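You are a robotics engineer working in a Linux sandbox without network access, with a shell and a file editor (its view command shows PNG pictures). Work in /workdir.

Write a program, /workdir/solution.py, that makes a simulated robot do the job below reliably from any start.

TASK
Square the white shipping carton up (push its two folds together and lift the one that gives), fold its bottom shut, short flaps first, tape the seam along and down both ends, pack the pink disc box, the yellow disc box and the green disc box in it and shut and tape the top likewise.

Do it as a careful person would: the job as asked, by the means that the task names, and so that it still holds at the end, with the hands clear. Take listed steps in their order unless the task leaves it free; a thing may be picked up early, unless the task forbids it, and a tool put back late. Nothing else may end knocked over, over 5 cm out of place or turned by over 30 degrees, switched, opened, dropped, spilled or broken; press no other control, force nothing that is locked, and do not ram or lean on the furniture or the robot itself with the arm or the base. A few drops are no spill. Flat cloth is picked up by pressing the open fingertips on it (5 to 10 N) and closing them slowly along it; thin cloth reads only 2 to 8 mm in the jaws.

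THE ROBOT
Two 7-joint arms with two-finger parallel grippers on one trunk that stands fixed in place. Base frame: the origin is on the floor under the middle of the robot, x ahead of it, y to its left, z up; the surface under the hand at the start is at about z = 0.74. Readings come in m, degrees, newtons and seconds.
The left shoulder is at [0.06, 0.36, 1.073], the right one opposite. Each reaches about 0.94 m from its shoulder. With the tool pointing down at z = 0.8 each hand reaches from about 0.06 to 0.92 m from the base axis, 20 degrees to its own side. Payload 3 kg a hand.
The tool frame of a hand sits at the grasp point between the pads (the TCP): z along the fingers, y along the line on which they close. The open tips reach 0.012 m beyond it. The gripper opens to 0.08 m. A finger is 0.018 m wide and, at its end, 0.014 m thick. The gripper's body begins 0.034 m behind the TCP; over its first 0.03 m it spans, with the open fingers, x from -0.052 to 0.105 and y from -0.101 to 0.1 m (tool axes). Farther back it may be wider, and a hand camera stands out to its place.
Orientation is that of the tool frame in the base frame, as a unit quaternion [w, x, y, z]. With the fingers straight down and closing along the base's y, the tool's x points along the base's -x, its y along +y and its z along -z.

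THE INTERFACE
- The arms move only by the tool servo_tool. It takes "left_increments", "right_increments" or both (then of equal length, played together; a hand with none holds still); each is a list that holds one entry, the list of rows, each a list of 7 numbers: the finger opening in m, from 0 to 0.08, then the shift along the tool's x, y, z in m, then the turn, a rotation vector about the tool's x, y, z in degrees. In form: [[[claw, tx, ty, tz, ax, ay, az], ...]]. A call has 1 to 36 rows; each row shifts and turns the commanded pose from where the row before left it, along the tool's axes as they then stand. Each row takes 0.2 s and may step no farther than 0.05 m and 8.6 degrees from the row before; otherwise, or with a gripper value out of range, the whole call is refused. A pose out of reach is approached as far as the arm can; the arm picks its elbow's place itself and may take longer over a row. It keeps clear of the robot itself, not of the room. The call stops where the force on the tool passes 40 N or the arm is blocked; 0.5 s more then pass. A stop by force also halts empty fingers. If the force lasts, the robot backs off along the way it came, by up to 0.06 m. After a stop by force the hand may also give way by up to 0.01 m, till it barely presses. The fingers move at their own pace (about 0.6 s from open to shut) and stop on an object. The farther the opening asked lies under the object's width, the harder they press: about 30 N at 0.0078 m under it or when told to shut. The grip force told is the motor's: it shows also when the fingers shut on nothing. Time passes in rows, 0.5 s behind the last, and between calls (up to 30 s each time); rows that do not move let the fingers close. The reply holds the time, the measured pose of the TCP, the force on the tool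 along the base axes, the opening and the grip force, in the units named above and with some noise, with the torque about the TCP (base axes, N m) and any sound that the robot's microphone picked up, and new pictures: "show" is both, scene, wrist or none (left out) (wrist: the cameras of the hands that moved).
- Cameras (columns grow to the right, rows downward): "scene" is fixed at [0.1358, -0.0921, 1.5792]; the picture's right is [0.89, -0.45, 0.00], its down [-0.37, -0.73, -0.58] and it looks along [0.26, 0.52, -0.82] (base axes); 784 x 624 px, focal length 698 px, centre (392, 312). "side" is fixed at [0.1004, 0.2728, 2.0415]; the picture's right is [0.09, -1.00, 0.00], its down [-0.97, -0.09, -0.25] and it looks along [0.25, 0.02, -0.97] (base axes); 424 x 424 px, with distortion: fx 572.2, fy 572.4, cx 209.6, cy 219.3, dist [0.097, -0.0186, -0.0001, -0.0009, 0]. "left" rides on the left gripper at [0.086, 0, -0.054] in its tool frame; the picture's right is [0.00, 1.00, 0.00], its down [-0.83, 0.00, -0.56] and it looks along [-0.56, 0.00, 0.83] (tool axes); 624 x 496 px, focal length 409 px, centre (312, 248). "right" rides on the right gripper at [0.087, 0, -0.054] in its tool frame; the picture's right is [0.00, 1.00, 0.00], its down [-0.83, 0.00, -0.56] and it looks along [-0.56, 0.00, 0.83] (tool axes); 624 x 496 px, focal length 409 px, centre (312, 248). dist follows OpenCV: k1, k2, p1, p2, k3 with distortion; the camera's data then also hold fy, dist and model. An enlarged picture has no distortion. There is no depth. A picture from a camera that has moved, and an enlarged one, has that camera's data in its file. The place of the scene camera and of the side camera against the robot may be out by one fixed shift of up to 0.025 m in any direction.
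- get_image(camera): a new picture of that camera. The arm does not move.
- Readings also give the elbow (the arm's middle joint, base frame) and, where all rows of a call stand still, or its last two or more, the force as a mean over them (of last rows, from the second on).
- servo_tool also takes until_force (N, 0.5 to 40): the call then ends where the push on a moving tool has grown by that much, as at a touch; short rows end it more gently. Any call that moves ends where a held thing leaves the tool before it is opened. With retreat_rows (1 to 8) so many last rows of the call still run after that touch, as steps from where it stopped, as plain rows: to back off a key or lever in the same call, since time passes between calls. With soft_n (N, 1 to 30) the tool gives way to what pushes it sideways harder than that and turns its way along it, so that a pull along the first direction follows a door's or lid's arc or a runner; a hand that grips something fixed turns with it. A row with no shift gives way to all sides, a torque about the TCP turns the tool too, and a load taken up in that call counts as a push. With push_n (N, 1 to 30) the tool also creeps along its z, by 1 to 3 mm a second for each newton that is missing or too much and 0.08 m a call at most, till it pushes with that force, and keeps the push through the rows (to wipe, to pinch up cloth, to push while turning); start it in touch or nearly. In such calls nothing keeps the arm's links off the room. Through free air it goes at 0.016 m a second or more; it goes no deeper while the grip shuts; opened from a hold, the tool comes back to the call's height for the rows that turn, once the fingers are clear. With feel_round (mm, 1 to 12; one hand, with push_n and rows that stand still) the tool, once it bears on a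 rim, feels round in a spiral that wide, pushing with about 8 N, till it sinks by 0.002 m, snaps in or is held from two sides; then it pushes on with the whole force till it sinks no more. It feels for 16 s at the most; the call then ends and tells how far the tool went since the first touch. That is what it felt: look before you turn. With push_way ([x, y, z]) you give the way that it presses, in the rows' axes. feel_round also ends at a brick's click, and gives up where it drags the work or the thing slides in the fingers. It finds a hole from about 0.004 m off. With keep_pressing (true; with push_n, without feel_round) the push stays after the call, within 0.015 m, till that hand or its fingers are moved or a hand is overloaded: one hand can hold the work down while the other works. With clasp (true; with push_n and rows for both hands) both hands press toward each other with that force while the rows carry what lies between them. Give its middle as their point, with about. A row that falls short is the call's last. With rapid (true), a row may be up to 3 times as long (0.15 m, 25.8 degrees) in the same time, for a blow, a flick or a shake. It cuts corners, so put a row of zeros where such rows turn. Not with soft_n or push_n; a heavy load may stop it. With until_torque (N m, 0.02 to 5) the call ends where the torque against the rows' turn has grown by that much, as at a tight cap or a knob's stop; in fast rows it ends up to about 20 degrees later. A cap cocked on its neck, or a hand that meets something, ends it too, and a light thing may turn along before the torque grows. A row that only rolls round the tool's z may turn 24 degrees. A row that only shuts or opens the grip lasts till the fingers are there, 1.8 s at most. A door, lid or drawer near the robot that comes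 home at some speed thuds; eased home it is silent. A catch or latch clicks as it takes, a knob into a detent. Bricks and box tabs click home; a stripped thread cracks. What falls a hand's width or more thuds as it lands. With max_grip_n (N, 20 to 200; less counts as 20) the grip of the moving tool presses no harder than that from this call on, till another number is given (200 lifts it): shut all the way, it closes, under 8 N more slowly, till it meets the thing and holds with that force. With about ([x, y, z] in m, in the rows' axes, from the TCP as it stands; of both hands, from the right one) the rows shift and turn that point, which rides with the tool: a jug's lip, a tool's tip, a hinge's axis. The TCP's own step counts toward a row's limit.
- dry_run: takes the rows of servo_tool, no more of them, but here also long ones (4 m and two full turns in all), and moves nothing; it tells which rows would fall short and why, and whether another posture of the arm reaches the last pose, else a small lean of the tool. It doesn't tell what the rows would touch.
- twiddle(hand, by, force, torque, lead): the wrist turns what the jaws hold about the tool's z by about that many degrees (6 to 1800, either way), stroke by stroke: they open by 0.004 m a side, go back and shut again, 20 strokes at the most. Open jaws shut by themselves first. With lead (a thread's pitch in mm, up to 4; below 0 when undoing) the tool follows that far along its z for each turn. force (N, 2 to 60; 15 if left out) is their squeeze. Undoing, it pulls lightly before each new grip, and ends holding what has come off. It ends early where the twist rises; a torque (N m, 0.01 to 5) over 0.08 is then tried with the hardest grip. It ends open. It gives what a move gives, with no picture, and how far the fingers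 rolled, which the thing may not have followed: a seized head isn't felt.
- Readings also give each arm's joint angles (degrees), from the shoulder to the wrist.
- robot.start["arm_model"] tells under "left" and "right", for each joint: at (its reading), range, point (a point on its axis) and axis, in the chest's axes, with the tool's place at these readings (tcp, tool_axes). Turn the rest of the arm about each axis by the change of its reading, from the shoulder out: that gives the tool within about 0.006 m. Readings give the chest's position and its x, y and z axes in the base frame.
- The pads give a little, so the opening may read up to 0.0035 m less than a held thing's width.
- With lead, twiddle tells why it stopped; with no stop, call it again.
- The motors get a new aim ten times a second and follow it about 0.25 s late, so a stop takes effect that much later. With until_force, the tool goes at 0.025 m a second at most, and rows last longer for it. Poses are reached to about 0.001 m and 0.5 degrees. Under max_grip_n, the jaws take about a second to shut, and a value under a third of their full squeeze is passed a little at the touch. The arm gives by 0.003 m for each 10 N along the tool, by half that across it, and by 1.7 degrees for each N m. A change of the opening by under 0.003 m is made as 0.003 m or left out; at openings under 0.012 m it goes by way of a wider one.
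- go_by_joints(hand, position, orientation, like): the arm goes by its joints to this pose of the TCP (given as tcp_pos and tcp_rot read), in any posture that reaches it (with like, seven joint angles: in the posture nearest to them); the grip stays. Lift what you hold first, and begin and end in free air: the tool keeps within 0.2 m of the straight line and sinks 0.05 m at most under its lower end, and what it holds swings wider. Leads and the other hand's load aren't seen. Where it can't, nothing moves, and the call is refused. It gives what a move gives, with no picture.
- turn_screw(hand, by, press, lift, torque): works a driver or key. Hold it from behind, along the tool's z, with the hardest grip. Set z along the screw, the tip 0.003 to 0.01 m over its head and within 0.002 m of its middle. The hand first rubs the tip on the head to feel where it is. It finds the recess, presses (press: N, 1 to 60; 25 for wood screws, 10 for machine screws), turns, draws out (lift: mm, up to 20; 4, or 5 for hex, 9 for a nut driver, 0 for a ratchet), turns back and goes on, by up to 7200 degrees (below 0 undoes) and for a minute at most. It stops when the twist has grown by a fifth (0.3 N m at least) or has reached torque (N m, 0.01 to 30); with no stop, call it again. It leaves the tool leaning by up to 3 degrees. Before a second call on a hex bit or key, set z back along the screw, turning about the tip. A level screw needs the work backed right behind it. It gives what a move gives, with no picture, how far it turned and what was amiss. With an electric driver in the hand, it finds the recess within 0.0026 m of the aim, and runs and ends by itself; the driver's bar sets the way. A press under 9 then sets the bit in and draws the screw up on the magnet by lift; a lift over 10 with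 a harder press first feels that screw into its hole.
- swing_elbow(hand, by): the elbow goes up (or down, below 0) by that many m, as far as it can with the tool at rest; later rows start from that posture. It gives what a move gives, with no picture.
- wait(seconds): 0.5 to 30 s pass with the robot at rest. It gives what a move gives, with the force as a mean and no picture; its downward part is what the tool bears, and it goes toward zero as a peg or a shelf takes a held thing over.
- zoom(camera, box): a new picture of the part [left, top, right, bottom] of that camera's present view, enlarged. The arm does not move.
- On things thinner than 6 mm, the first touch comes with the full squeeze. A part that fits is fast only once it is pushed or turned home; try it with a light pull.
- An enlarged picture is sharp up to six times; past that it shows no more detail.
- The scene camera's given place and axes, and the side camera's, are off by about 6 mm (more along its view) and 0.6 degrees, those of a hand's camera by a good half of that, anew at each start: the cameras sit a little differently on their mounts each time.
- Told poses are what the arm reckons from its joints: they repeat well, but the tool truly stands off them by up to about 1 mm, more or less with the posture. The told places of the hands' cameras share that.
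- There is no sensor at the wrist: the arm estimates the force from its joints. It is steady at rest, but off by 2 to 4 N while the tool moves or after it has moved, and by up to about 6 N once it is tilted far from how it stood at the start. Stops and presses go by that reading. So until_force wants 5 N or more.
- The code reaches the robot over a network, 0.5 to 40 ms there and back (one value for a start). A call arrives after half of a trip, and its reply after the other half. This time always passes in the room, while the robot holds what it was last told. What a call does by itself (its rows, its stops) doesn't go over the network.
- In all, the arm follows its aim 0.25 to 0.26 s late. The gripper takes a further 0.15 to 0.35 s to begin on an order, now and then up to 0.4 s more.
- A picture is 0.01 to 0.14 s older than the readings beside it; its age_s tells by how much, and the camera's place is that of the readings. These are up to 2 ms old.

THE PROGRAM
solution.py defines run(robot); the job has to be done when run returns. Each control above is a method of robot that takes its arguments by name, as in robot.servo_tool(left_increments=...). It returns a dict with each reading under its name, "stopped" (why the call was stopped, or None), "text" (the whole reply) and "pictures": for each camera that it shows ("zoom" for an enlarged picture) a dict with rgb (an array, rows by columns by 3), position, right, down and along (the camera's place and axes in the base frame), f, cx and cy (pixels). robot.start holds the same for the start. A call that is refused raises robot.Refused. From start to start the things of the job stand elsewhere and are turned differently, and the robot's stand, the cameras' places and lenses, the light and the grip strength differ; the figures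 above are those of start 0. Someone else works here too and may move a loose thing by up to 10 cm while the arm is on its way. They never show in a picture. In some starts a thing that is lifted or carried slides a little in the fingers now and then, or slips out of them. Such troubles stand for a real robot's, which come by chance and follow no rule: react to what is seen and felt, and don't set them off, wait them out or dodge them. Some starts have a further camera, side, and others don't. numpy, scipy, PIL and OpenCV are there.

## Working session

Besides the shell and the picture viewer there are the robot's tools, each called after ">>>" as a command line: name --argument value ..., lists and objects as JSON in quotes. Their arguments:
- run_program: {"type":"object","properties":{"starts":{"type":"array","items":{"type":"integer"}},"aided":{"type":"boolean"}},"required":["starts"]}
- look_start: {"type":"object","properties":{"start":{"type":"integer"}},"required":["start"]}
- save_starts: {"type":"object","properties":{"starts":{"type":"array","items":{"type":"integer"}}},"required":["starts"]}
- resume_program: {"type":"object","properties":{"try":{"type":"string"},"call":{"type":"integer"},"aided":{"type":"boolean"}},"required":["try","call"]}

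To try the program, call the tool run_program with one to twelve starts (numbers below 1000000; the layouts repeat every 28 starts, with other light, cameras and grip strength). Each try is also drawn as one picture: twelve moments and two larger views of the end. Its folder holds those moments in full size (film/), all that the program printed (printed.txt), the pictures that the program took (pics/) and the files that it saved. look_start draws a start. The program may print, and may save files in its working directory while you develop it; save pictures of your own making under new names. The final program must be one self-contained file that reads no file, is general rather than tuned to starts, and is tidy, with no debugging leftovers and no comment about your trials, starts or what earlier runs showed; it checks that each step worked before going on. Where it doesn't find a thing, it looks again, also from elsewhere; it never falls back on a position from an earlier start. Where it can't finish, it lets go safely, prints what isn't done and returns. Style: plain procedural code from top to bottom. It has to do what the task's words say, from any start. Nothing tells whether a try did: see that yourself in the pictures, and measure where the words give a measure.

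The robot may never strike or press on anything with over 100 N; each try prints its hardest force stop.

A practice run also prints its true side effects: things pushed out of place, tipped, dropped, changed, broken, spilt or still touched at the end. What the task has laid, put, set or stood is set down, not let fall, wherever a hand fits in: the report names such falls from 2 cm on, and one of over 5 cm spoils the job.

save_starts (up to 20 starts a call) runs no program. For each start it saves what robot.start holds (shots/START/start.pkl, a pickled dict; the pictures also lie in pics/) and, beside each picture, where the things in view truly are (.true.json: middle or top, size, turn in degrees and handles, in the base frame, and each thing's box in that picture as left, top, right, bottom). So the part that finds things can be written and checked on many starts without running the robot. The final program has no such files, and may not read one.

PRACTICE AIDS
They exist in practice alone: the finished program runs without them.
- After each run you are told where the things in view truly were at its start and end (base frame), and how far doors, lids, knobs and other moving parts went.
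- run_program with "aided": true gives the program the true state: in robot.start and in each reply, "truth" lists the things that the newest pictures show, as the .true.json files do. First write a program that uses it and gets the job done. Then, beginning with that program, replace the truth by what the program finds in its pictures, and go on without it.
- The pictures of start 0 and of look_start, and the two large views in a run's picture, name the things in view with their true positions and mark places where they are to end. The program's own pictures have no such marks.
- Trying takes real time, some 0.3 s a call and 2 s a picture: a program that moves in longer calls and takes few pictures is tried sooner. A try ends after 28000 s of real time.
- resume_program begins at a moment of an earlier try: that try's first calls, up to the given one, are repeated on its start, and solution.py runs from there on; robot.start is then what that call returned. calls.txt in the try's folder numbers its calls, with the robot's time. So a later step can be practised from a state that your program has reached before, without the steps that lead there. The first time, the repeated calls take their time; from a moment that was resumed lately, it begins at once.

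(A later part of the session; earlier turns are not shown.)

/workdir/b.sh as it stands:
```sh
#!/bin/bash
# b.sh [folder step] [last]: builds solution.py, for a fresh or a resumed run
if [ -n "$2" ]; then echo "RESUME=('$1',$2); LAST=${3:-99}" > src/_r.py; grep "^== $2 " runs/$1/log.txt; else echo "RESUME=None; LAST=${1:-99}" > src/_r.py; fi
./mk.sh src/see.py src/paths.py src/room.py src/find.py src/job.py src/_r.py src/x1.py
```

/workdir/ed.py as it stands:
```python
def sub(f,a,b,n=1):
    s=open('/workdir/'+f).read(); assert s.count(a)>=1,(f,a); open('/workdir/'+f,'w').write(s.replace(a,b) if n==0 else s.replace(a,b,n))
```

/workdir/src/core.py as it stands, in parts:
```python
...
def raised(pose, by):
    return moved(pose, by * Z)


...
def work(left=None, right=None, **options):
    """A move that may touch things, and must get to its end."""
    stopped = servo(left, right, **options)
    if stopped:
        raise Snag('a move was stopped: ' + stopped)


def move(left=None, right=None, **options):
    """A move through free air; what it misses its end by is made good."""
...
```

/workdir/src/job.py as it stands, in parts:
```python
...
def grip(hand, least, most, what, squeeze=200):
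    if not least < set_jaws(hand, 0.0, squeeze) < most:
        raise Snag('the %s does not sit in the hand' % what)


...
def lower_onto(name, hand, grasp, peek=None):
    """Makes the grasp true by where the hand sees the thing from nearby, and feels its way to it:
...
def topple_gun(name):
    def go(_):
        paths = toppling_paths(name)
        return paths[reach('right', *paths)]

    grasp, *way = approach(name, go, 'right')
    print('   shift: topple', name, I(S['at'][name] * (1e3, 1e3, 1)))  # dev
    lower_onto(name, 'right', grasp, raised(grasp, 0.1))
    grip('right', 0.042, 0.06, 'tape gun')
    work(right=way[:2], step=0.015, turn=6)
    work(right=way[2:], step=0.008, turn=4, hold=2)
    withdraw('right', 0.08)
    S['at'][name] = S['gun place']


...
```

View /workdir/v/a.png

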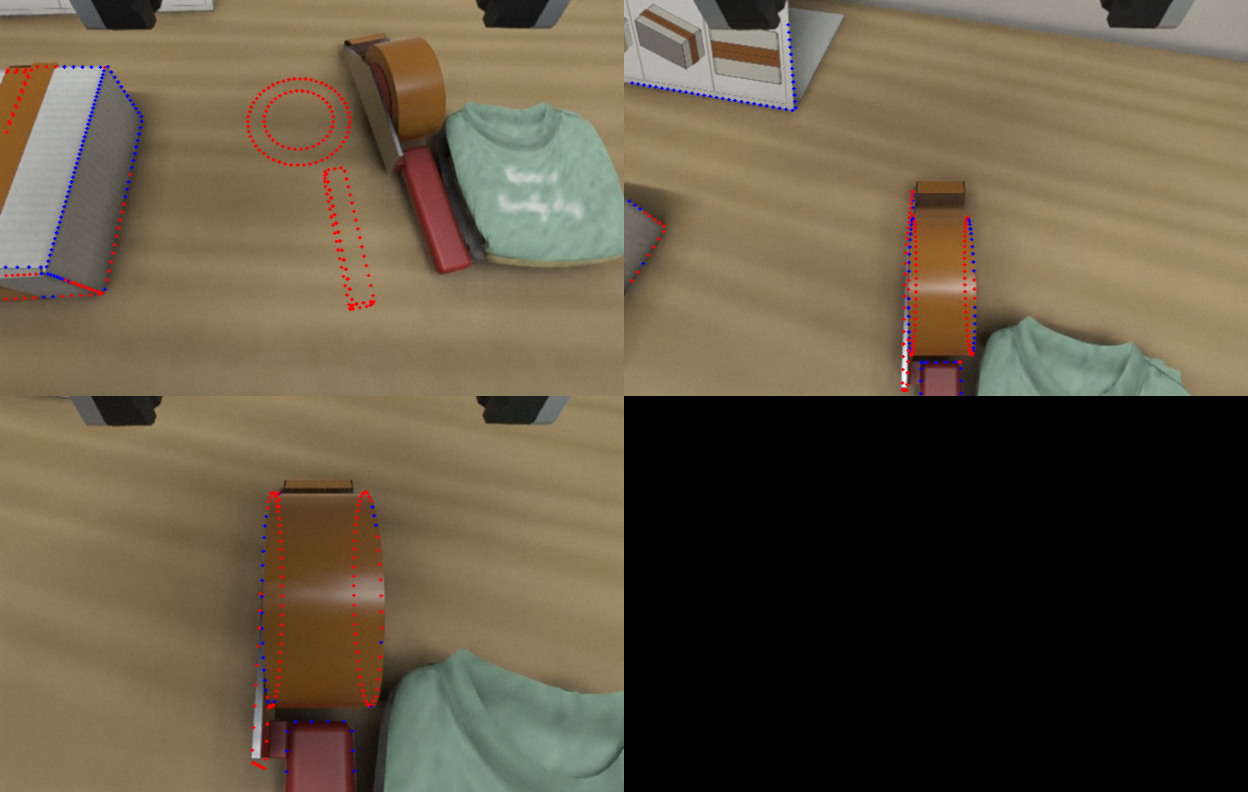

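```bash
cd /workdir && python3 - <<'E'
from ed import sub
sub('src/job.py', """    lower_onto(name, 'right', grasp, raised(grasp, 0.1))
    grip('right', 0.042""", """    move(right=raised(grasp, 0.05), step=0.02)
    work(right=grasp, step=0.006, until_force=10)
    grip('right', 0.042""")
E
./b.sh 111_start99 17; cat src/core.py
```

```text
== 17 put the tape gun back t=1068 call=439 g=52 cpu=102
import itertools
import re

import cv2
import numpy as np
from scipy.spatial import cKDTree
from scipy.spatial.transform import Rotation

X, Y, Z = np.eye(3)
HANDS = ('left', 'right')
SIDE = {'left': 1, 'right': -1}
TABLE, TALLEST = 0.74, 1.01
TIP = np.array([0, 0, 0.012])
EYE = np.array([0.0865, 0, -0.054])
S = {}


class Snag(Exception):
    """A step did not work out."""


# ---------------------------------------------------------------- geometry

def sin(degrees):
    return np.sin(np.radians(degrees))


def cos(degrees):
    return np.cos(np.radians(degrees))


def unit(v):
    return np.array(v, float) / np.linalg.norm(v)


def rot(axis, degrees):
    return Rotation.from_rotvec(unit(axis) * np.radians(degrees)).as_matrix()


def heading(degrees):
    return np.array([cos(degrees), sin(degrees), 0])


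def azimuth(v):
    return np.degrees(np.arctan2(v[1], v[0]))


def wrap(degrees, period=360):
    return (degrees + period / 2) % period - period / 2


def turn_between(R0, R1):
    return Rotation.from_matrix(R0.T @ R1).as_rotvec(degrees=True)


def frame(z, x):
    """Axes with this z, and x as near to the given one as can be."""
    z = unit(z)
    x = unit(x - z * (x @ z))
    return np.column_stack([x, np.cross(z, x), z])


def leaning(way, degrees):
    """The direction that leans from straight down toward a level way."""
    return way * sin(degrees) - Z * cos(degrees)


def tip_at(point, R, opening, tip=TIP):
    """The hand pose that puts a point of the fingers (tool axes) at a place."""
    return point - R @ np.array(tip), R, opening


def moved(pose, by):
    return (pose[0] + by,) + tuple(pose[1:])


def raised(pose, by):
    return moved(pose, by * Z)


def backed(pose, by):
    return moved(pose, -by * pose[1][:, 2])


def between(start, path, step, turn):
    """The poses at even steps from start through each pose of the path, as a list per leg."""
    legs = []
    for end in path:
        by = turn_between(start[1], end[1])
        count = int(np.ceil(max(np.linalg.norm(end[0] - start[0]) / step, np.linalg.norm(by) / turn, 1e-6) - 1e-9))
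        legs.append((start, end, by, max(count, 1)))
        start = end
    return legs


def along(leg, share):
    start, end, by, _ = leg
    return start[0] + (end[0] - start[0]) * share, start[1] @ Rotation.from_rotvec(by * share, degrees=True).as_matrix()


# ---------------------------------------------------------------- moving the hands

def measured(hand):
    w, x, y, z = S['reply'][hand + '_tcp_rot']
    return np.array(S['reply'][hand + '_tcp_pos']), Rotation.from_quat([x, y, z, w]).as_matrix()


def force(hand):
    return np.array(S['reply'][hand + '_ft_force'])


def jaws(hand):
    return S['reply'][hand + '_gripper_width']


def joints(hand):
    return np.array(S['reply'][hand + '_joint angles'], float)


def take_reply(reply):
    S['reply'] = reply
    for line in re.findall(r'heard: (.*)', reply['text']):
        S['heard'] += re.findall(r'[a-z]+', line)
    return reply


def sync(hand):
    S[hand] = measured(hand) + (S[hand][2],)


def keep_off_wall():
    """Raises the left elbow if the servo has let it swing out toward the room's wall."""
    for _ in range(3):
        balls = arm_balls('left', joints('left')[None])[0]
        shoulder, elbow, wrist = balls[1:3].mean(0), balls[5:7].mean(0), balls[WRIST - 1]
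        outward = unit(np.cross(Z, wrist - shoulder))
        if wall_gaps(balls)[LINKS:WRIST].min() > 0.022 or (elbow - shoulder) @ outward < 0.02:
            return
        print('SNAG elbow', I(joints('left')))  # dev
        take_reply(S['robot'].swing_elbow(hand='left', by=0.012))


def servo(left=None, right=None, step=0.04, turn=8, hold=0, **options):
    """Leads the hands through their poses (place, axes, opening), leg by leg together. Tells why it stopped."""
    paths = {h: p if isinstance(p, list) else [p] for h, p in zip(HANDS, (left, right)) if p is not None}
    count = max(len(p) for p in paths.values())
    legs = {h: between(S[h], p + p[-1:] * (count - len(p)), step, turn) for h, p in paths.items()}
    poses = {h: [S[h]] for h in paths}
    for k in range(count):
        rows = max(legs[h][k][3] for h in paths)
        for h in paths:
            poses[h] += [along(legs[h][k], (i + 1) / rows) + (legs[h][k][1][2],) for i in range(rows)]
    for h in paths:
        poses[h] += poses[h][-1:] * hold
    for first in range(0, len(poses[h]) - 1, 36):
        rows = {}
        for h in paths:
            part = poses[h][first:first + 37]
            rows[h + '_increments'] = [[[float(v) for v in (b[2], *(a[1].T @ (b[0] - a[0])), *turn_between(a[1], b[1]))]
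                                        for a, b in zip(part, part[1:])]]
            S[h] = part[-1]
        reply = take_reply(S['robot'].servo_tool(**rows, **options))
        trace(paths, rows)  # dev
        if reply['stopped'] or 'commanded pose' in reply['text']:
            for h in paths:
                sync(h)
        if 'left' in paths:
            keep_off_wall()
        if reply['stopped']:
            return reply['stopped']
    return None


def work(left=None, right=None, **options):
    """A move that may touch things, and must get to its end."""
    stopped = servo(left, right, **options)
    if stopped:
        raise Snag('a move was stopped: ' + stopped)


def move(left=None, right=None, **options):
    """A move through free air; what it misses its end by is made good."""
    work(left, right, **options)
    for hand, path in zip(HANDS, (left, right)):
        for attempt in range(3):
            aim, (place, axes) = S[hand], measured(hand)
            if path is None or np.linalg.norm(aim[0] - place) < 0.002 and np.linalg.norm(turn_between(aim[1], axes)) < 0.8:
                break
            if attempt == 2:
                if np.linalg.norm(aim[0] - place) > 0.01:
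                    sync(hand)
                    raise Snag('the %s hand does not reach its place' % hand)
            else:
                sync(hand)
                work(**{hand: aim}, step=0.02, turn=4, hold=1)


def led(lead, other):
    """The paths of the lead hand, which is the one nearer to the work, and of the other hand, in the order left, right."""
    return (lead, other)[::SIDE[S['lead']]]


def shifted(hand, by):
    return moved(S[hand], by)


def set_jaws(hand, opening, squeeze=200):
    work(**{hand: S[hand][:2] + (opening,)}, hold=3, max_grip_n=squeeze)
    return jaws(hand)


def pause(seconds):
    take_reply(S['robot'].wait(seconds=seconds))


# ---------------------------------------------------------------- choosing the arms' postures

# Balls that cover an arm: its shoulder, then its links, its wrist and its hand from these numbers on.
BALL_RADII = np.array([75, 75, 75, 75, 75, 65, 65, 65, 65, 50, 50, 50, 60, 55, 55, 55, 38, 38, 38, 28, 20]) / 1000
LINKS, WRIST, HAND = 3, 13, 16
TOOL_BALLS = np.array([[0, 0, -.245], [0, 0, -.2], [0, 0, -.15], [0, -.068, -.07], [0, 0, -.07], [0, .068, -.07],
                       [.093, 0, -.068], [0, 0, -.005]])


def arm_chain(hand, Q):
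    """Tool places, tool axes, joint points and joint axes for a batch of joint readings."""
    model = S['arms'][hand]
    R, t, points, axes = np.tile(np.eye(3), (len(Q), 1, 1)), np.tile(S['chest'], (len(Q), 1)), [], []
    for i in range(7):
        axis, point = unit(model['axis'][i]), np.array(model['point'][i])
        points.append(R @ point + t)
        axes.append(R @ axis)
        Ri = Rotation.from_rotvec((Q[:, i:i + 1] - model['at'][i]) * axis, degrees=True).as_matrix()
        t, R = t + np.einsum('nij,nj->ni', R, point - Ri @ point), R @ Ri
    return R @ np.array(model['tcp']) + t, R @ np.array(model['tool_axes']).T, np.stack(points, 1), np.stack(axes, 1)


def arm_balls(hand, Q):
    p, R, points, axes = arm_chain(hand, Q)
    shoulder, upper, elbow, wrist = (points[:, i] for i in (1, 2, 3, 4))
    balls = [shoulder - 0.12 * Z, shoulder + 0.06 * axes[:, 1], shoulder - 0.06 * axes[:, 1]]
    balls += [(shoulder + upper) / 2, upper, elbow + 0.05 * axes[:, 3], elbow - 0.05 * axes[:, 3]]
    forearm = SIDE[hand] * axes[:, 4]
    balls += [wrist + back * forearm for back in (0.3, 0.2)]
    balls += [wrist + back * forearm - 0.085 * axes[:, 5] for back in (0.13, 0.06, 0)] + [wrist]
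    return np.concatenate([np.stack(balls, 1), p[:, None] + TOOL_BALLS @ R.transpose(0, 2, 1)], 1)


def arm_solve(hand, Q, place, axes, rounds):
    """Moves each posture to the pose by the least joint motion, as the servo does."""
    for left in range(rounds, -1, -1):
        p, R, points, joint_axes = arm_chain(hand, Q)
        miss = np.hstack([place - p, 0.3 * Rotation.from_matrix(axes @ R.transpose(0, 2, 1)).as_rotvec()])
        if not left:
            return Q, np.linalg.norm(miss, axis=1)
        J = np.concatenate([np.cross(joint_axes, p[:, None] - points), 0.3 * joint_axes], 2)
        dq = (J @ np.linalg.solve(J.transpose(0, 2, 1) @ J + 1e-4 * np.eye(6), miss[..., None]))[..., 0]
        Q = Q + np.degrees(dq / np.maximum(1, np.abs(dq).max(1, keepdims=True) / 0.4))


def shortfall(room, wanted):
    return np.clip(1 - room / wanted, 0, None) ** 2


def wall_gaps(balls):
    normal, distance = S['wall']
    return distance - balls @ normal - BALL_RADII


def posture_cost(hand, Q, other, paired=False):
    """Grows near the joints' ends, the room's wall, the things on the table and the other arm's balls.
    Hands that work as a pair may come near each other."""
    low, high = np.array(S['arms'][hand]['range']).T
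    low[3] = 30
    margin = np.minimum(Q - low, high - Q)
    cost = shortfall(margin, 25).sum(1) + 11 * (margin.min(1) < 2) + 9 * (margin.min(1) < 0) + 0.5 * (Q[:, 2] / 90) ** 2
    balls = arm_balls(hand, Q)
    to_wall = wall_gaps(balls)
    cost += 6 * shortfall(to_wall[:, LINKS:WRIST].min(1) - 0.004, 0.046) + shortfall(to_wall[:, WRIST:].min(1), 0.03)
    cluttered = (hand == 'left') | (to_wall > S['lane']) & ((balls - S['corner']) @ S['inward'] > -BALL_RADII)
    cost += 3 * shortfall((balls[..., 2] - BALL_RADII - TABLE - 0.09 * cluttered)[:, LINKS:HAND].min(1), 0.04)
    cost += 6 * shortfall(room(balls[:, LINKS:WRIST], S['at'].keys() & {'leaflet', 'standing carton'}) - 0.055, 0.03)
    cost += 0.3 * shortfall(balls[:, 5:7, 2].mean(1) - 1.0, 0.3)
    gaps = np.linalg.norm(balls[:, :, None] - other, axis=3) - BALL_RADII[:, None] - BALL_RADII
    gaps[..., HAND:, HAND:] += 1 if paired else -0.015
    gaps[..., WRIST - 1, :LINKS] -= 0.075
    gap = gaps.min((1, 2))
    return cost + 4 * shortfall(gap, 0.06) + 20 * (gap < 0.004) + 20 * (to_wall[:, LINKS:WRIST].min(1) < 0.01) + 20 * (to_wall[:, WRIST:].min(1) < 0.002)


def follow(hand, Q, path, other):
    """The worst cost of each posture as the servo leads it along the path, and the postures at the path's poses.
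    The other arm's balls are given for each pose if the hands work as a pair, or once if it stands still."""
    paired, other = len(other) > 1, np.broadcast_to(other, (len(path),) + other.shape[1:])
    worst, track = posture_cost(hand, Q, other[0], paired), [Q]
    for k, leg in enumerate(between(path[0], path[1:], 0.04, 10)):
        for i in range(leg[3]):
            share, before = (i + 1) / leg[3], Q
            Q, miss = arm_solve(hand, Q, *along(leg, share), 3)
            jump = np.clip(np.abs(Q - before).max(1) / 22 - 1, 0, None)
            cost = posture_cost(hand, Q, other[k] * (1 - share) + other[k + 1] * share, paired)
            worst = np.maximum(worst, cost + 1000 * miss * (miss > 0.001) + 3 * jump)
        track.append(Q)
    return worst, np.stack(track, 1)


def postures(hand, pose):
    """A spread of the postures that reach a pose."""
    low, high = np.array(S['arms'][hand]['range']).T
    spread = (-60, -30, 0, 30, 60)
    Q = np.array([joints(hand)] + [[a, 25, b, 120, c, 55, 0] for a in spread for b in spread for c in (-110, -40, 40, 110)])
    twist = Rotation.from_matrix(arm_chain(hand, Q)[1].transpose(0, 2, 1) @ pose[1]).as_quat()
    Q[:, 6] -= SIDE[hand] * np.degrees(2 * np.arctan2(twist[:, 2], twist[:, 3]))
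    Q, miss = arm_solve(hand, Q, pose[0], pose[1], 20)
    Q = wrap(Q - (low + high) / 2) + (low + high) / 2
    Q = Q[(miss < 0.001) & (Q > low).all(1) & (Q < high).all(1)]
    return Q[np.unique(np.round(Q / 8), axis=0, return_index=True)[1]]


def to_shoulder(hand, places):
    return (S['chest'] + S['arms'][hand]['point'][0] - places) * (1, 1, 0)


def other_arm(hand):
    other = HANDS[hand == 'left']
    return arm_balls(other, joints(other)[None])


def other_shoulder(hand):
    return other_arm(hand) + 9 * (np.arange(len(BALL_RADII)) >= LINKS)[:, None]


def plan(hand, path, standing, working=None):
    """The ways to get to the path's first pose, the best first: (rank, postures along the path, whether by the joints).
    The other arm's balls are given as it stands meanwhile, and as it then works along the path, if it does.
    A posture ranks worse if the path would go badly from one just beside it."""
    now, Q = joints(hand)[None], postures(hand, path[0])
    at_rest = posture_cost(hand, now, standing[0])[0]
    way, track = follow(hand, now, [S[hand], path[0]], standing)
    start, ways = measured(hand)[0], np.zeros(len(Q))
    for share in np.linspace(0.1, 0.9, 7) if len(Q) else ():
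        midway = now + (Q - now) * share
        place = arm_chain(hand, midway)[0]
        stray = np.linalg.norm(place - start - (path[0][0] - start) * share, axis=1)
        sunk = min(start[2], path[0][0][2]) - place[:, 2]
        ways = np.maximum(ways, posture_cost(hand, midway, standing[0]) + 2 * (stray > 0.18) + 2 * (sunk > 0.045))
    effort = np.append(0.25 + 0.07 * (np.abs(Q - now)[:, :6].sum(1) / 90) ** 2, 0)
    other = standing if working is None else working
    cost, tracks = follow(hand, np.vstack([Q, track[:, -1]]), path, other)
    rank = cost + effort + 0.7 * np.clip(np.append(ways, way) - np.maximum(cost, at_rest), 0, None)
    best = np.argsort(rank)[:12]
    nudged = arm_solve(hand, np.vstack([tracks[best, 0] + (0, 0, by, 0, 0, 0, 0) for by in (-9, 9)]), *path[0][:2], 4)[0]
    rank[best] += 0.1 * np.clip(follow(hand, nudged, path, other)[0].reshape(2, -1).max(0) - cost[best], 0, 30)
    return [(rank[k], tracks[k], k < len(Q)) for k in best[np.argsort(rank[best])] if rank[k] < 15]


def clear_height(axes):
    """How high the tool must be, turned this way, for the whole hand to pass over all that stands on the table."""
    return TALLEST + 0.07 - ((TOOL_BALLS @ axes.T)[:, 2] - BALL_RADII[-len(TOOL_BALLS):]).min()


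def above(hand, pose):
    """The pose at that height; drawn toward the shoulder if the arm does not stretch so far up there."""
    pose = raised(pose, max(0, clear_height(pose[1]) - pose[0][2]))
    back = to_shoulder(hand, pose[0])
    for by in np.arange(0, 0.09, 0.02) if np.linalg.norm(back) > 0.68 else ():
        if len(postures(hand, moved(pose, (by - 0.012) * unit(back)))):
            return moved(pose, by * unit(back))
    return pose


def rise(*hands):
    low = {h: above(h, S[h]) for h in hands if clear_height(S[h][1]) > S[h][0][2] + 0.005}
    if low:
        work(**low)


def travel(hand, pose, ways):
    """Takes the first of these ways that the robot will go. Gives the postures planned from there on."""
    x, y, z, w = Rotation.from_matrix(pose[1]).as_quat()
    for rank, track, by_joints in ways[:6]:
        if by_joints:
            try:
                reply = take_reply(S['robot'].go_by_joints(hand=hand, position=pose[0].tolist(), like=track[0].tolist(),
                                                           orientation=[float(v) for v in (w, x, y, z)]))
            except S['robot'].Refused:
                continue
            sync(hand)
            if reply['stopped']:
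                raise Snag('a move was stopped: ' + reply['stopped'])
        move(**{hand: pose})
        trace_plan(hand, rank, by_joints, track)  # dev
        return track
    raise Snag('the %s arm has no posture for the next move' % hand)


def apart(right, left, distance=0.32):
    """The right hand's pose, taken so far to its side that both hands can turn freely."""
    ahead, aside, _ = (left[0] - right[0]) @ rot(Z, S['work'][2])
    by = np.sqrt(distance ** 2 - ahead ** 2) - aside if abs(ahead) < distance else 0
    return moved(right, -max(by, 0) * heading(S['work'][2] + 90))


def reach_both(*choices, dislike=0):
    """Takes both hands over the first poses of two paths that are gone in step, in postures that suit the whole paths.
    Of several such pairs, each disliked by so much more than the one before, it takes the easiest, and tells which."""
    rise(*HANDS)
    found = []
    for ahead, distance in ((0, 0.32), (0.1, 0.32), (0, 0.22)):
        for k, (left, right) in enumerate(choices):
            left, right = [above('left', left[0])] * 2 + left, [above('right', right[0])] + right
            right.insert(0, apart(moved(right[0], ahead * heading(S['work'][2])), left[0], distance))
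            alone = [arm_balls('right', track) for _, track, _ in plan('right', right, other_shoulder('right'))[:1]]
            for rank, track, _ in [way for beside in alone + [None] * len(alone)
                                   for way in plan('left', left, other_shoulder('left'), beside)[:2]]:
                ways = plan('right', right, other_arm('right'), arm_balls('left', track))
                found += [(rank + ways[0][0] + (distance < 0.3) + dislike * k, k, left, right, ways)] if ways else []
        if found and min(entry[0] for entry in found) < 4.5:
            break
    if not found:
        raise Snag('the arms have no postures for the next move')
    _, best, left, right, ways = min(found, key=lambda entry: entry[0])
    track = travel('right', right[0], ways)
    travel('left', left[0], plan('left', left, other_arm('left'), arm_balls('right', track)))
    move(right=right[1])
    return best


def looking(target, way, slope, distance):
    """The hand pose whose camera sees the target along a level way, so many degrees downward."""
    axes = frame(leaning(way, 56 - slope), -way)
    return target - distance * leaning(way, 90 - slope) - axes @ EYE, axes, 0.08


def reach(hand, *paths):
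    """Takes the hand over the first pose of a path, in a posture that suits the whole path; if need be by a detour.
    Of several paths it takes the first that is easy for the arm, or else the easiest, and tells which."""
    rise(hand)
    found = []
    for detour in (0 * Z, -0.12 * S['wall'][0], 0.1 * S['inward']):
        for k, path in enumerate(paths):
            top = above(hand, path[0])
            over = [moved(top, detour), top]
            ways = plan(hand, over + path, other_arm(hand))
            found += [(ways[0][0] + 0.2 * k + 0.3 * detour.any(), k, over, ways)] if ways else []
            if ways and found[-1][0] < 1.5:
                break
        if found and min(entry[0] - 0.2 * entry[1] for entry in found) < 2.5:
            break
    if not found:
        raise Snag('the %s arm has no posture for the next move' % hand)
    _, best, over, ways = min(found, key=lambda entry: entry[0])
    travel(hand, over[0], ways)
    if (over[0][0] != over[1][0]).any():
        move(**{hand: over[1]})
    return best


def hand_balls(poses):
    return np.vstack([place + TOOL_BALLS @ axes.T for place, axes, _ in poses])


def park(*hands, clear_of=()):
    """Each hand goes to its own side, from where it looks at the work; farther back if the other hand is to take some poses."""
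    rise(*hands)
    if 'right' in hands and np.linalg.norm(apart(S['right'], S['left'])[0] - S['right'][0]) > 0:
        work(right=apart(S['right'], S['left']))
    x, y, yaw = S['work']
    for hand in sorted(hands, reverse=True):
        views = [looking(np.array([x, y, TABLE + 0.14]), heading(yaw - aside * SIDE[hand]), slope - 50 * more, distance + more)
                 for more in ((0.14, 0.07, 0) if clear_of else (0,))
                 for aside, slope, distance in ((55, 52, 0.48), (40, 49, 0.5), (70, 55, 0.48), (85, 62, 0.48), (25, 42, 0.52), (15, 35, 0.6))]
        if clear_of:
            views.sort(key=lambda view: -min(cKDTree(hand_balls(clear_of)).query(hand_balls([view]))[0].min(), 0.19))
        reach(hand, *([view] for view in views))


def make_way(hand, path):
    park(HANDS[hand == 'left'], clear_of=[above(hand, path[0])] + path)


def strain(hand, path):
    """The least that a path asks of an arm, if the other arm is out of the way."""
    path = [above(hand, path[0])] + path
    Q = postures(hand, path[0])
    return follow(hand, Q, path, other_shoulder(hand))[0].min() if len(Q) else np.inf


def reach_either(options):
    """Of several (hand, path), takes a hand over the start of one that is easy for it. Gives that one."""
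    loads = [strain(hand, path) + 0.1 * k for k, (hand, path) in enumerate(options)]
    hand = options[np.argmin(loads)][0]
    paths = [options[k][1] for k in np.argsort(loads) if options[k][0] == hand]
    make_way(hand, paths[0])
    return hand, paths[reach(hand, *paths)]


def begin(robot):
    S.update(robot=robot, arms=robot.start['arm_model'], chest=np.array(robot.start['chest position']),
             heard=[], wall=(Y, 9.0), lane=0, casts={}, mounts=np.zeros((2, 6)), at={}, held={})
    take_reply(robot.start)
    for hand in HANDS:
        S[hand] = measured(hand) + (min(jaws(hand), 0.08),)
```

>>> resume_program --try "111_start99" --call 439 --aided true

```text
start 99: the program ran to its end; ended at 1146 s after 40 calls; force stops 0; side effects: none; picture: runs/116_start99/film.png
truly, at the start (base frame, m): white shipping carton middle [0.616, 0.177, 0.741], turned -89.0 degrees; disc box middle [0.369, 0.404, 0.778], turned -144.0 degrees; white shipping carton inside top [0.571, 0.176, 0.813], turned -89.0 degrees; disc box middle [0.529, 0.37, 0.778], turned -178.0 degrees; disc box middle [0.673, 0.362, 0.778], turned 105.0 degrees; white shipping carton back bottom flap middle [0.533, 0.035, 0.75], turned to 0.0 degrees (shut 90.0, open 0.0); white shipping carton right bottom flap middle [0.537, 0.005, 0.744], turned to -0.0 degrees (shut 90.0, open 0.0); white shipping carton back wall middle [0.618, 0.037, 0.75], turned to 178.0 degrees (shut 90.0, open 0.0); white shipping carton right wall middle [0.619, 0.007, 0.744], turned to 2.0 degrees (shut 90.0, open 0.0); red tape gun middle [0.561, -0.201, 0.769], turned 11.0 degrees; white shipping carton right top flap middle [0.701, 0.008, 0.744], turned to -0.0 degrees (shut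 90.0, open 0.0); white shipping carton back top flap middle [0.704, 0.039, 0.75], turned to 0.0 degrees (shut 90.0, open 0.0); white shipping carton front bottom flap middle [0.53, 0.175, 0.741], turned to 0.0 degrees (shut 90.0, open 0.0); white shipping carton left bottom flap middle [0.533, 0.205, 0.747], turned to 0.0 degrees (shut 90.0, open 0.0); white shipping carton left wall middle [0.615, 0.207, 0.747], turned to 2.0 degrees (shut 90.0, open 0.0); white shipping carton front top flap middle [0.701, 0.178, 0.741], turned to 0.0 degrees (shut 90.0, open 0.0)
truly, at the end (base frame, m): white shipping carton middle [0.525, 0.149, 0.791], turned 0.0 degrees; white shipping carton back top flap middle [0.531, 0.041, 0.841], turned to 90.1 degrees (shut 90.0, open 0.0); white shipping carton left top flap middle [0.462, 0.079, 0.838], turned to 90.0 degrees (shut 90.0, open 0.0); white shipping carton front top flap middle [0.525, 0.113, 0.841], turned to 90.3 degrees (shut 90.0, open 0.0); white shipping carton back wall middle [0.531, 0.006, 0.791], turned to 92.7 degrees (shut 90.0, open 0.0); white shipping carton right top flap middle [0.594, 0.076, 0.838], turned to 90.0 degrees (shut 90.0, open 0.0); white shipping carton left wall middle [0.426, 0.077, 0.791], turned to 87.3 degrees (shut 90.0, open 0.0)
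truly, parts that move: white shipping carton back bottom flap turns from 90 (shut) to 0 (open) degrees: 0 at the start, 0 to 0 on the way, 0 at the end; white shipping carton right bottom flap turns from 90 (shut) to 0 (open) degrees: -0 at the start, -0 to -0 on the way, -0 at the end; white shipping carton back wall turns from 90 (shut) to 0 (open) degrees: 178 at the start, 92.7 to 178 on the way, 92.7 at the end; white shipping carton right wall turns from 90 (shut) to 0 (open) degrees: 2 at the start, 2 to 87.3 on the way, 87.3 at the end; white shipping carton right top flap turns from 90 (shut) to 0 (open) degrees: -0 at the start, -0 to 90 on the way, 90 at the end; white shipping carton back top flap turns from 90 (shut) to 0 (open) degrees: 0 at the start, 0 to 90.1 on the way, 90.1 at the end; white shipping carton front bottom flap turns from 90 (shut) to 0 (open) degrees: 0 at the start, 0 to 0 on the way, 0 at the end; white shipping carton left bottom flap turns from 90 (shut) to 0 (open) degrees: 0 at the start, 0 to 0 on the way, 0 at the end
```

```bash
cd /workdir && cat runs/116_start99/log.txt | cut -c1-220 | tail -20; ./b.sh 111_start100 17
```

```text
== 17 put the tape gun back t=1068 call=439 g=52 cpu=0
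  see tapegunonitsroll 575,-231,21 q0.66 err -19,72,8
  again tapegunonitsroll 573,-232,20 q0.41 err -21,71,7
   shift: topple tape gun on its roller 575,-231,21
  see tapegun 564,-228,8 q0.79 err -1,1,-1
  again tapegun 564,-228,8 q0.95 err -1,1,-1
  again tapegun 564,-228,8 q0.91 err -1,1,-1
   gun: tcp in gun axes [-32.9 -17.2  32.2] tilt 0 yaw off 0.1 grip 24.3 told [-28.  -18.5  52. ]
[down] t=1136.7 | R p=536,-223,773 e=0,0,0 F=2,2,-2 g=21.8
DONE t=1146
== 17 put the tape gun back t=1165 call=479 g=62 cpu=130
```

>>> resume_program --try "111_start100" --call 479 --aided true

```text
start 100: the program ran to its end; ended at 1260 s after 44 calls; force stops 0; side effects: none; picture: runs/117_start100/film.png
truly, at the start (base frame, m): white shipping carton middle [0.614, 0.145, 0.741], turned -89.0 degrees; disc box middle [0.677, 0.457, 0.778], turned -19.0 degrees; white shipping carton inside top [0.569, 0.144, 0.813], turned -89.0 degrees; disc box middle [0.486, 0.396, 0.778], turned 99.0 degrees; disc box middle [0.634, 0.346, 0.778], turned 15.0 degrees; white shipping carton back wall middle [0.616, 0.005, 0.75], turned to 178.0 degrees (shut 90.0, open 0.0); white shipping carton back top flap middle [0.701, 0.006, 0.75], turned to 0.0 degrees (shut 90.0, open 0.0); white shipping carton right wall middle [0.616, -0.025, 0.744], turned to 2.0 degrees (shut 90.0, open 0.0); white shipping carton right top flap middle [0.698, -0.024, 0.744], turned to -0.0 degrees (shut 90.0, open 0.0); white shipping carton back bottom flap middle [0.53, 0.004, 0.75], turned to 0.0 degrees (shut 90.0, open 0.0); white shipping carton right bottom flap middle [0.534, -0.026, 0.744], turned to -0.0 degrees (shut 90.0, open 0.0); white shipping carton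 front top flap middle [0.699, 0.146, 0.741], turned to 0.0 degrees (shut 90.0, open 0.0); white shipping carton left wall middle [0.613, 0.175, 0.747], turned to 2.0 degrees (shut 90.0, open 0.0); white shipping carton left top flap middle [0.695, 0.176, 0.747], turned to 0.0 degrees (shut 90.0, open 0.0); red tape gun middle [0.745, -0.212, 0.769], turned 5.0 degrees; white shipping carton front bottom flap middle [0.528, 0.144, 0.741], turned to 0.0 degrees (shut 90.0, open 0.0)
truly, at the end (base frame, m): white shipping carton middle [0.544, 0.165, 0.791], turned 0.0 degrees; white shipping carton back top flap middle [0.551, 0.057, 0.841], turned to 90.1 degrees (shut 90.0, open 0.0); white shipping carton front top flap middle [0.544, 0.129, 0.841], turned to 90.3 degrees (shut 90.0, open 0.0); white shipping carton left top flap middle [0.482, 0.094, 0.838], turned to 90.0 degrees (shut 90.0, open 0.0); white shipping carton right top flap middle [0.614, 0.092, 0.838], turned to 90.0 degrees (shut 90.0, open 0.0); white shipping carton back wall middle [0.551, 0.022, 0.791], turned to 92.7 degrees (shut 90.0, open 0.0); white shipping carton left wall middle [0.446, 0.092, 0.791], turned to 87.3 degrees (shut 90.0, open 0.0)
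truly, parts that move: white shipping carton back wall turns from 90 (shut) to 0 (open) degrees: 178 at the start, 92.7 to 178 on the way, 92.7 at the end; white shipping carton back top flap turns from 90 (shut) to 0 (open) degrees: 0 at the start, 0 to 90.1 on the way, 90.1 at the end; white shipping carton right wall turns from 90 (shut) to 0 (open) degrees: 2 at the start, 2 to 87.3 on the way, 87.3 at the end; white shipping carton right top flap turns from 90 (shut) to 0 (open) degrees: -0 at the start, -0 to 90 on the way, 90 at the end; white shipping carton back bottom flap turns from 90 (shut) to 0 (open) degrees: 0 at the start, 0 to 0 on the way, 0 at the end; white shipping carton right bottom flap turns from 90 (shut) to 0 (open) degrees: -0 at the start, -0 to -0 on the way, -0 at the end; white shipping carton front top flap turns from 90 (shut) to 0 (open) degrees: 0 at the start, 0 to 90.3 on the way, 90.3 at the end; white shipping carton left wall turns from 90 (shut) to 0 (open) degrees: 2 at the start, 2 to 87.3 on the way, 87.3 at the end
```

```bash
cd /workdir && cat runs/117_start100/log.txt | cut -c1-220 | tail -20; ./b.sh
```

```text
== 17 put the tape gun back t=1165 call=479 g=62 cpu=0
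  see tapegunonitsroll 841,29,141 q0.55 err 24,74,-21
  again tapegunonitsroll 844,27,140 q0.36 err 27,72,-22
  see tapegunonitsroll 841,29,140 q0.49 
   shift: topple tape gun on its roll 841,29,140
  see tapegun 748,-245,7 q0.79 err -1,0,1
  again tapegun 748,-244,6 q0.95 err -1,1,0
  again tapegun 748,-243,5 q0.92 err -1,2,-1
   gun: tcp in gun axes [-32.5 -17.6  33.3] tilt 0 yaw off 0.4 grip 28.2 told [-28.  -18.5  52. ]
[down] t=1249.8 | R p=720,-230,774 e=0,0,0 F=-1,1,-3 g=22.0
DONE t=1260
```

>>> run_program --starts '[92,94,95,101,102,103,104,105,106,107,108,110]' --aided true

```text
start 92: the program ran to its end; ended at 1270 s after 512 calls; force stops 0; side effects: none; picture: runs/118_start92/film.png
truly, at the start (base frame, m): white shipping carton middle [0.673, -0.295, 0.741], turned -132.0 degrees; disc box middle [0.757, -0.081, 0.778], turned 158.0 degrees; white shipping carton inside top [0.64, -0.265, 0.813], turned -132.0 degrees; disc box middle [0.874, -0.2, 0.778], turned 93.0 degrees; disc box middle [0.912, -0.094, 0.778], turned -53.0 degrees; white shipping carton right bottom flap middle [0.499, -0.366, 0.744], turned to -0.0 degrees (shut 90.0, open 0.0); white shipping carton back bottom flap middle [0.516, -0.342, 0.75], turned to 0.0 degrees (shut 90.0, open 0.0); white shipping carton right wall middle [0.559, -0.421, 0.744], turned to 2.0 degrees (shut 90.0, open 0.0); white shipping carton back wall middle [0.58, -0.399, 0.75], turned to 178.0 degrees (shut 90.0, open 0.0); white shipping carton right top flap middle [0.62, -0.476, 0.744], turned to -0.0 degrees (shut 90.0, open 0.0); white shipping carton back top flap middle [0.643, -0.456, 0.75], turned to 0.0 degrees (shut 90.0, open 0.0); red tape gun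 middle [0.492, -0.641, 0.769], turned -49.0 degrees; white shipping carton front bottom flap middle [0.61, -0.238, 0.741], turned to 0.0 degrees (shut 90.0, open 0.0); white shipping carton left bottom flap middle [0.633, -0.218, 0.747], turned to 0.0 degrees (shut 90.0, open 0.0); white shipping carton left wall middle [0.694, -0.273, 0.747], turned to 2.0 degrees (shut 90.0, open 0.0); white shipping carton front top flap middle [0.737, -0.353, 0.741], turned to 0.0 degrees (shut 90.0, open 0.0)
truly, at the end (base frame, m): white shipping carton middle [0.659, -0.191, 0.791], turned -14.0 degrees; disc box middle [0.699, -0.245, 0.784], turned -14.0 degrees; white shipping carton inside top [0.643, -0.261, 0.747], turned -14.0 degrees; disc box middle [0.685, -0.297, 0.784], turned 167.0 degrees; disc box middle [0.608, -0.222, 0.784], turned -14.0 degrees; white shipping carton left top flap middle [0.582, -0.245, 0.838], turned to 89.9 degrees (shut 90.0, open 0.0); white shipping carton front top flap middle [0.651, -0.226, 0.841], turned to 90.3 degrees (shut 90.0, open 0.0); white shipping carton back top flap middle [0.64, -0.297, 0.841], turned to 90.1 degrees (shut 90.0, open 0.0); white shipping carton left wall middle [0.547, -0.238, 0.791], turned to 87.3 degrees (shut 90.0, open 0.0)
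truly, parts that move: white shipping carton right bottom flap turns from 90 (shut) to 0 (open) degrees: -0 at the start, -0 to 106.4 on the way, 89.7 at the end; white shipping carton back bottom flap turns from 90 (shut) to 0 (open) degrees: 0 at the start, -1.9 to 90.4 on the way, 90 at the end; white shipping carton right wall turns from 90 (shut) to 0 (open) degrees: 2 at the start, 2 to 121.7 on the way, 87.3 at the end; white shipping carton back wall turns from 90 (shut) to 0 (open) degrees: 178 at the start, 58.3 to 178 on the way, 92.7 at the end; white shipping carton right top flap turns from 90 (shut) to 0 (open) degrees: -0 at the start, -0 to 98.7 on the way, 89.9 at the end; white shipping carton back top flap turns from 90 (shut) to 0 (open) degrees: 0 at the start, -108 to 90.3 on the way, 90.1 at the end; white shipping carton front bottom flap turns from 90 (shut) to 0 (open) degrees: 0 at the start, -1.5 to 90.3 on the way, 90 at the end; white shipping carton left bottom flap turns from 90 (shut) to 0 (open) degrees: 0 at the start, 0 to 107.1 on the way, 89.7 at the end

start 94: the program ran to its end; ended at 1104 s after 456 calls; force stops 0; side effects: none; picture: runs/118_start94/film.png
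truly, at the start (base frame, m): white shipping carton middle [0.728, 0.163, 0.741], turned -108.0 degrees; disc box middle [0.528, 0.45, 0.778], turned -24.0 degrees; white shipping carton inside top [0.686, 0.177, 0.813], turned -108.0 degrees; disc box middle [0.52, 0.248, 0.778], turned -56.0 degrees; disc box middle [0.635, 0.448, 0.778], turned -62.0 degrees; white shipping carton back bottom flap middle [0.605, 0.056, 0.75], turned to 0.0 degrees (shut 90.0, open 0.0); white shipping carton right bottom flap middle [0.599, 0.026, 0.744], turned to -0.0 degrees (shut 90.0, open 0.0); red tape gun middle [0.616, -0.161, 0.769], turned 17.0 degrees; white shipping carton back wall middle [0.686, 0.03, 0.75], turned to 178.0 degrees (shut 90.0, open 0.0); white shipping carton right wall middle [0.677, 0.001, 0.744], turned to 2.0 degrees (shut 90.0, open 0.0); white shipping carton right top flap middle [0.755, -0.023, 0.744], turned to -0.0 degrees (shut 90.0, open 0.0); white shipping carton back top flap middle [0.768, 0.004, 0.75], turned to 0.0 degrees (shut 90.0, open 0.0); white shipping carton front bottom flap middle [0.647, 0.189, 0.741], turned to 0.0 degrees (shut 90.0, open 0.0); white shipping carton left bottom flap middle [0.659, 0.217, 0.747], turned to 0.0 degrees (shut 90.0, open 0.0); white shipping carton left wall middle [0.738, 0.192, 0.747], turned to 2.0 degrees (shut 90.0, open 0.0); white shipping carton front top flap middle [0.81, 0.138, 0.741], turned to 0.0 degrees (shut 90.0, open 0.0)
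truly, at the end (base frame, m): white shipping carton middle [0.608, 0.168, 0.791], turned 3.0 degrees; disc box middle [0.655, 0.13, 0.784], turned 3.0 degrees; white shipping carton inside top [0.612, 0.097, 0.747], turned 3.0 degrees; disc box middle [0.659, 0.072, 0.784], turned 2.0 degrees; disc box middle [0.563, 0.122, 0.784], turned 3.0 degrees; white shipping carton left top flap middle [0.546, 0.094, 0.838], turned to 89.9 degrees (shut 90.0, open 0.0); white shipping carton back top flap middle [0.614, 0.061, 0.841], turned to 90.1 degrees (shut 90.0, open 0.0); white shipping carton front top flap middle [0.61, 0.133, 0.841], turned to 90.3 degrees (shut 90.0, open 0.0); white shipping carton left wall middle [0.51, 0.092, 0.791], turned to 89.9 degrees (shut 90.0, open 0.0)
truly, parts that move: white shipping carton back bottom flap turns from 90 (shut) to 0 (open) degrees: 0 at the start, -1.6 to 90.3 on the way, 90 at the end; white shipping carton right bottom flap turns from 90 (shut) to 0 (open) degrees: -0 at the start, -0 to 109.9 on the way, 89.7 at the end; white shipping carton back wall turns from 90 (shut) to 0 (open) degrees: 178 at the start, 49.5 to 178 on the way, 90.1 at the end; white shipping carton right wall turns from 90 (shut) to 0 (open) degrees: 2 at the start, 2 to 130.5 on the way, 89.9 at the end; white shipping carton right top flap turns from 90 (shut) to 0 (open) degrees: -0 at the start, -0 to 98.4 on the way, 89.9 at the end; white shipping carton back top flap turns from 90 (shut) to 0 (open) degrees: 0 at the start, -107.8 to 90.4 on the way, 90.1 at the end; white shipping carton front bottom flap turns from 90 (shut) to 0 (open) degrees: 0 at the start, -1.5 to 90.3 on the way, 90 at the end; white shipping carton left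 bottom flap turns from 90 (shut) to 0 (open) degrees: 0 at the start, 0 to 107.8 on the way, 89.7 at the end

start 95: the program ran to its end; ended at 1087 s after 445 calls; force stops 0; side effects: none; picture: runs/118_start95/film.png
truly, at the start (base frame, m): disc box middle [0.403, 0.439, 0.778], turned 133.0 degrees; white shipping carton inside top [0.593, 0.224, 0.813], turned -129.0 degrees; disc box middle [0.47, 0.312, 0.778], turned 47.0 degrees; disc box middle [0.679, 0.365, 0.778], turned 43.0 degrees; white shipping carton back top flap middle [0.607, 0.033, 0.75], turned to 0.0 degrees (shut 90.0, open 0.0); white shipping carton right top flap middle [0.586, 0.012, 0.744], turned to -0.0 degrees (shut 90.0, open 0.0); white shipping carton back wall middle [0.54, 0.087, 0.75], turned to 178.0 degrees (shut 90.0, open 0.0); white shipping carton right wall middle [0.521, 0.063, 0.744], turned to 2.0 degrees (shut 90.0, open 0.0); red tape gun middle [0.523, -0.144, 0.769], turned 17.0 degrees; white shipping carton back bottom flap middle [0.473, 0.14, 0.75], turned to 0.0 degrees (shut 90.0, open 0.0); white shipping carton right bottom flap middle [0.457, 0.114, 0.744], turned to -0.0 degrees (shut 90.0, open 0.0); white shipping carton front top flap middle [0.694, 0.143, 0.741], turned to 0.0 degrees (shut 90.0, open 0.0); white shipping carton left top flap middle [0.71, 0.168, 0.747], turned to 0.0 degrees (shut 90.0, open 0.0); white shipping carton left wall middle [0.646, 0.22, 0.747], turned to 2.0 degrees (shut 90.0, open 0.0); white shipping carton front bottom flap middle [0.561, 0.249, 0.741], turned to 0.0 degrees (shut 90.0, open 0.0); white shipping carton left bottom flap middle [0.582, 0.271, 0.747], turned to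 0.0 degrees (shut 90.0, open 0.0)
truly, at the end (base frame, m): white shipping carton middle [0.535, 0.183, 0.791], turned 2.0 degrees; disc box middle [0.583, 0.141, 0.784], turned 1.0 degrees; white shipping carton inside top [0.537, 0.112, 0.747], turned 2.0 degrees; disc box middle [0.587, 0.087, 0.784], turned -178.0 degrees; disc box middle [0.49, 0.137, 0.784], turned -178.0 degrees; white shipping carton back top flap middle [0.538, 0.076, 0.841], turned to 90.1 degrees (shut 90.0, open 0.0); white shipping carton left top flap middle [0.471, 0.11, 0.838], turned to 90.0 degrees (shut 90.0, open 0.0); white shipping carton front top flap middle [0.536, 0.148, 0.841], turned to 90.3 degrees (shut 90.0, open 0.0); white shipping carton back wall middle [0.539, 0.04, 0.791], turned to 90.2 degrees (shut 90.0, open 0.0); white shipping carton right top flap middle [0.603, 0.114, 0.838], turned to 90.0 degrees (shut 90.0, open 0.0); white shipping carton left wall middle [0.435, 0.109, 0.791], turned to 89.8 degrees (shut 90.0, open 0.0)
truly, parts that move: white shipping carton back top flap turns from 90 (shut) to 0 (open) degrees: 0 at the start, -107 to 90.3 on the way, 90.1 at the end; white shipping carton right top flap turns from 90 (shut) to 0 (open) degrees: -0 at the start, -0 to 101.8 on the way, 90 at the end; white shipping carton back wall turns from 90 (shut) to 0 (open) degrees: 178 at the start, 48.7 to 178 on the way, 90.2 at the end; white shipping carton right wall turns from 90 (shut) to 0 (open) degrees: 2 at the start, 2 to 131.3 on the way, 89.8 at the end; white shipping carton back bottom flap turns from 90 (shut) to 0 (open) degrees: 0 at the start, -1.9 to 90.3 on the way, 90 at the end; white shipping carton right bottom flap turns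 from 90 (shut) to 0 (open) degrees: -0 at the start, -0 to 109.1 on the way, 89.7 at the end; white shipping carton front top flap turns from 90 (shut) to 0 (open) degrees: 0 at the start, -106.1 to 90.3 on the way, 90.3 at the end; white shipping carton left top flap turns from 90 (shut) to 0 (open) degrees: 0 at the start, 0 to 99.7 on the way, 90 at the end

start 101: the program ran to its end; ended at 1652 s after 758 calls; force stops 5, the hardest at 40 N; side effects: none; picture: runs/118_start101/film.png
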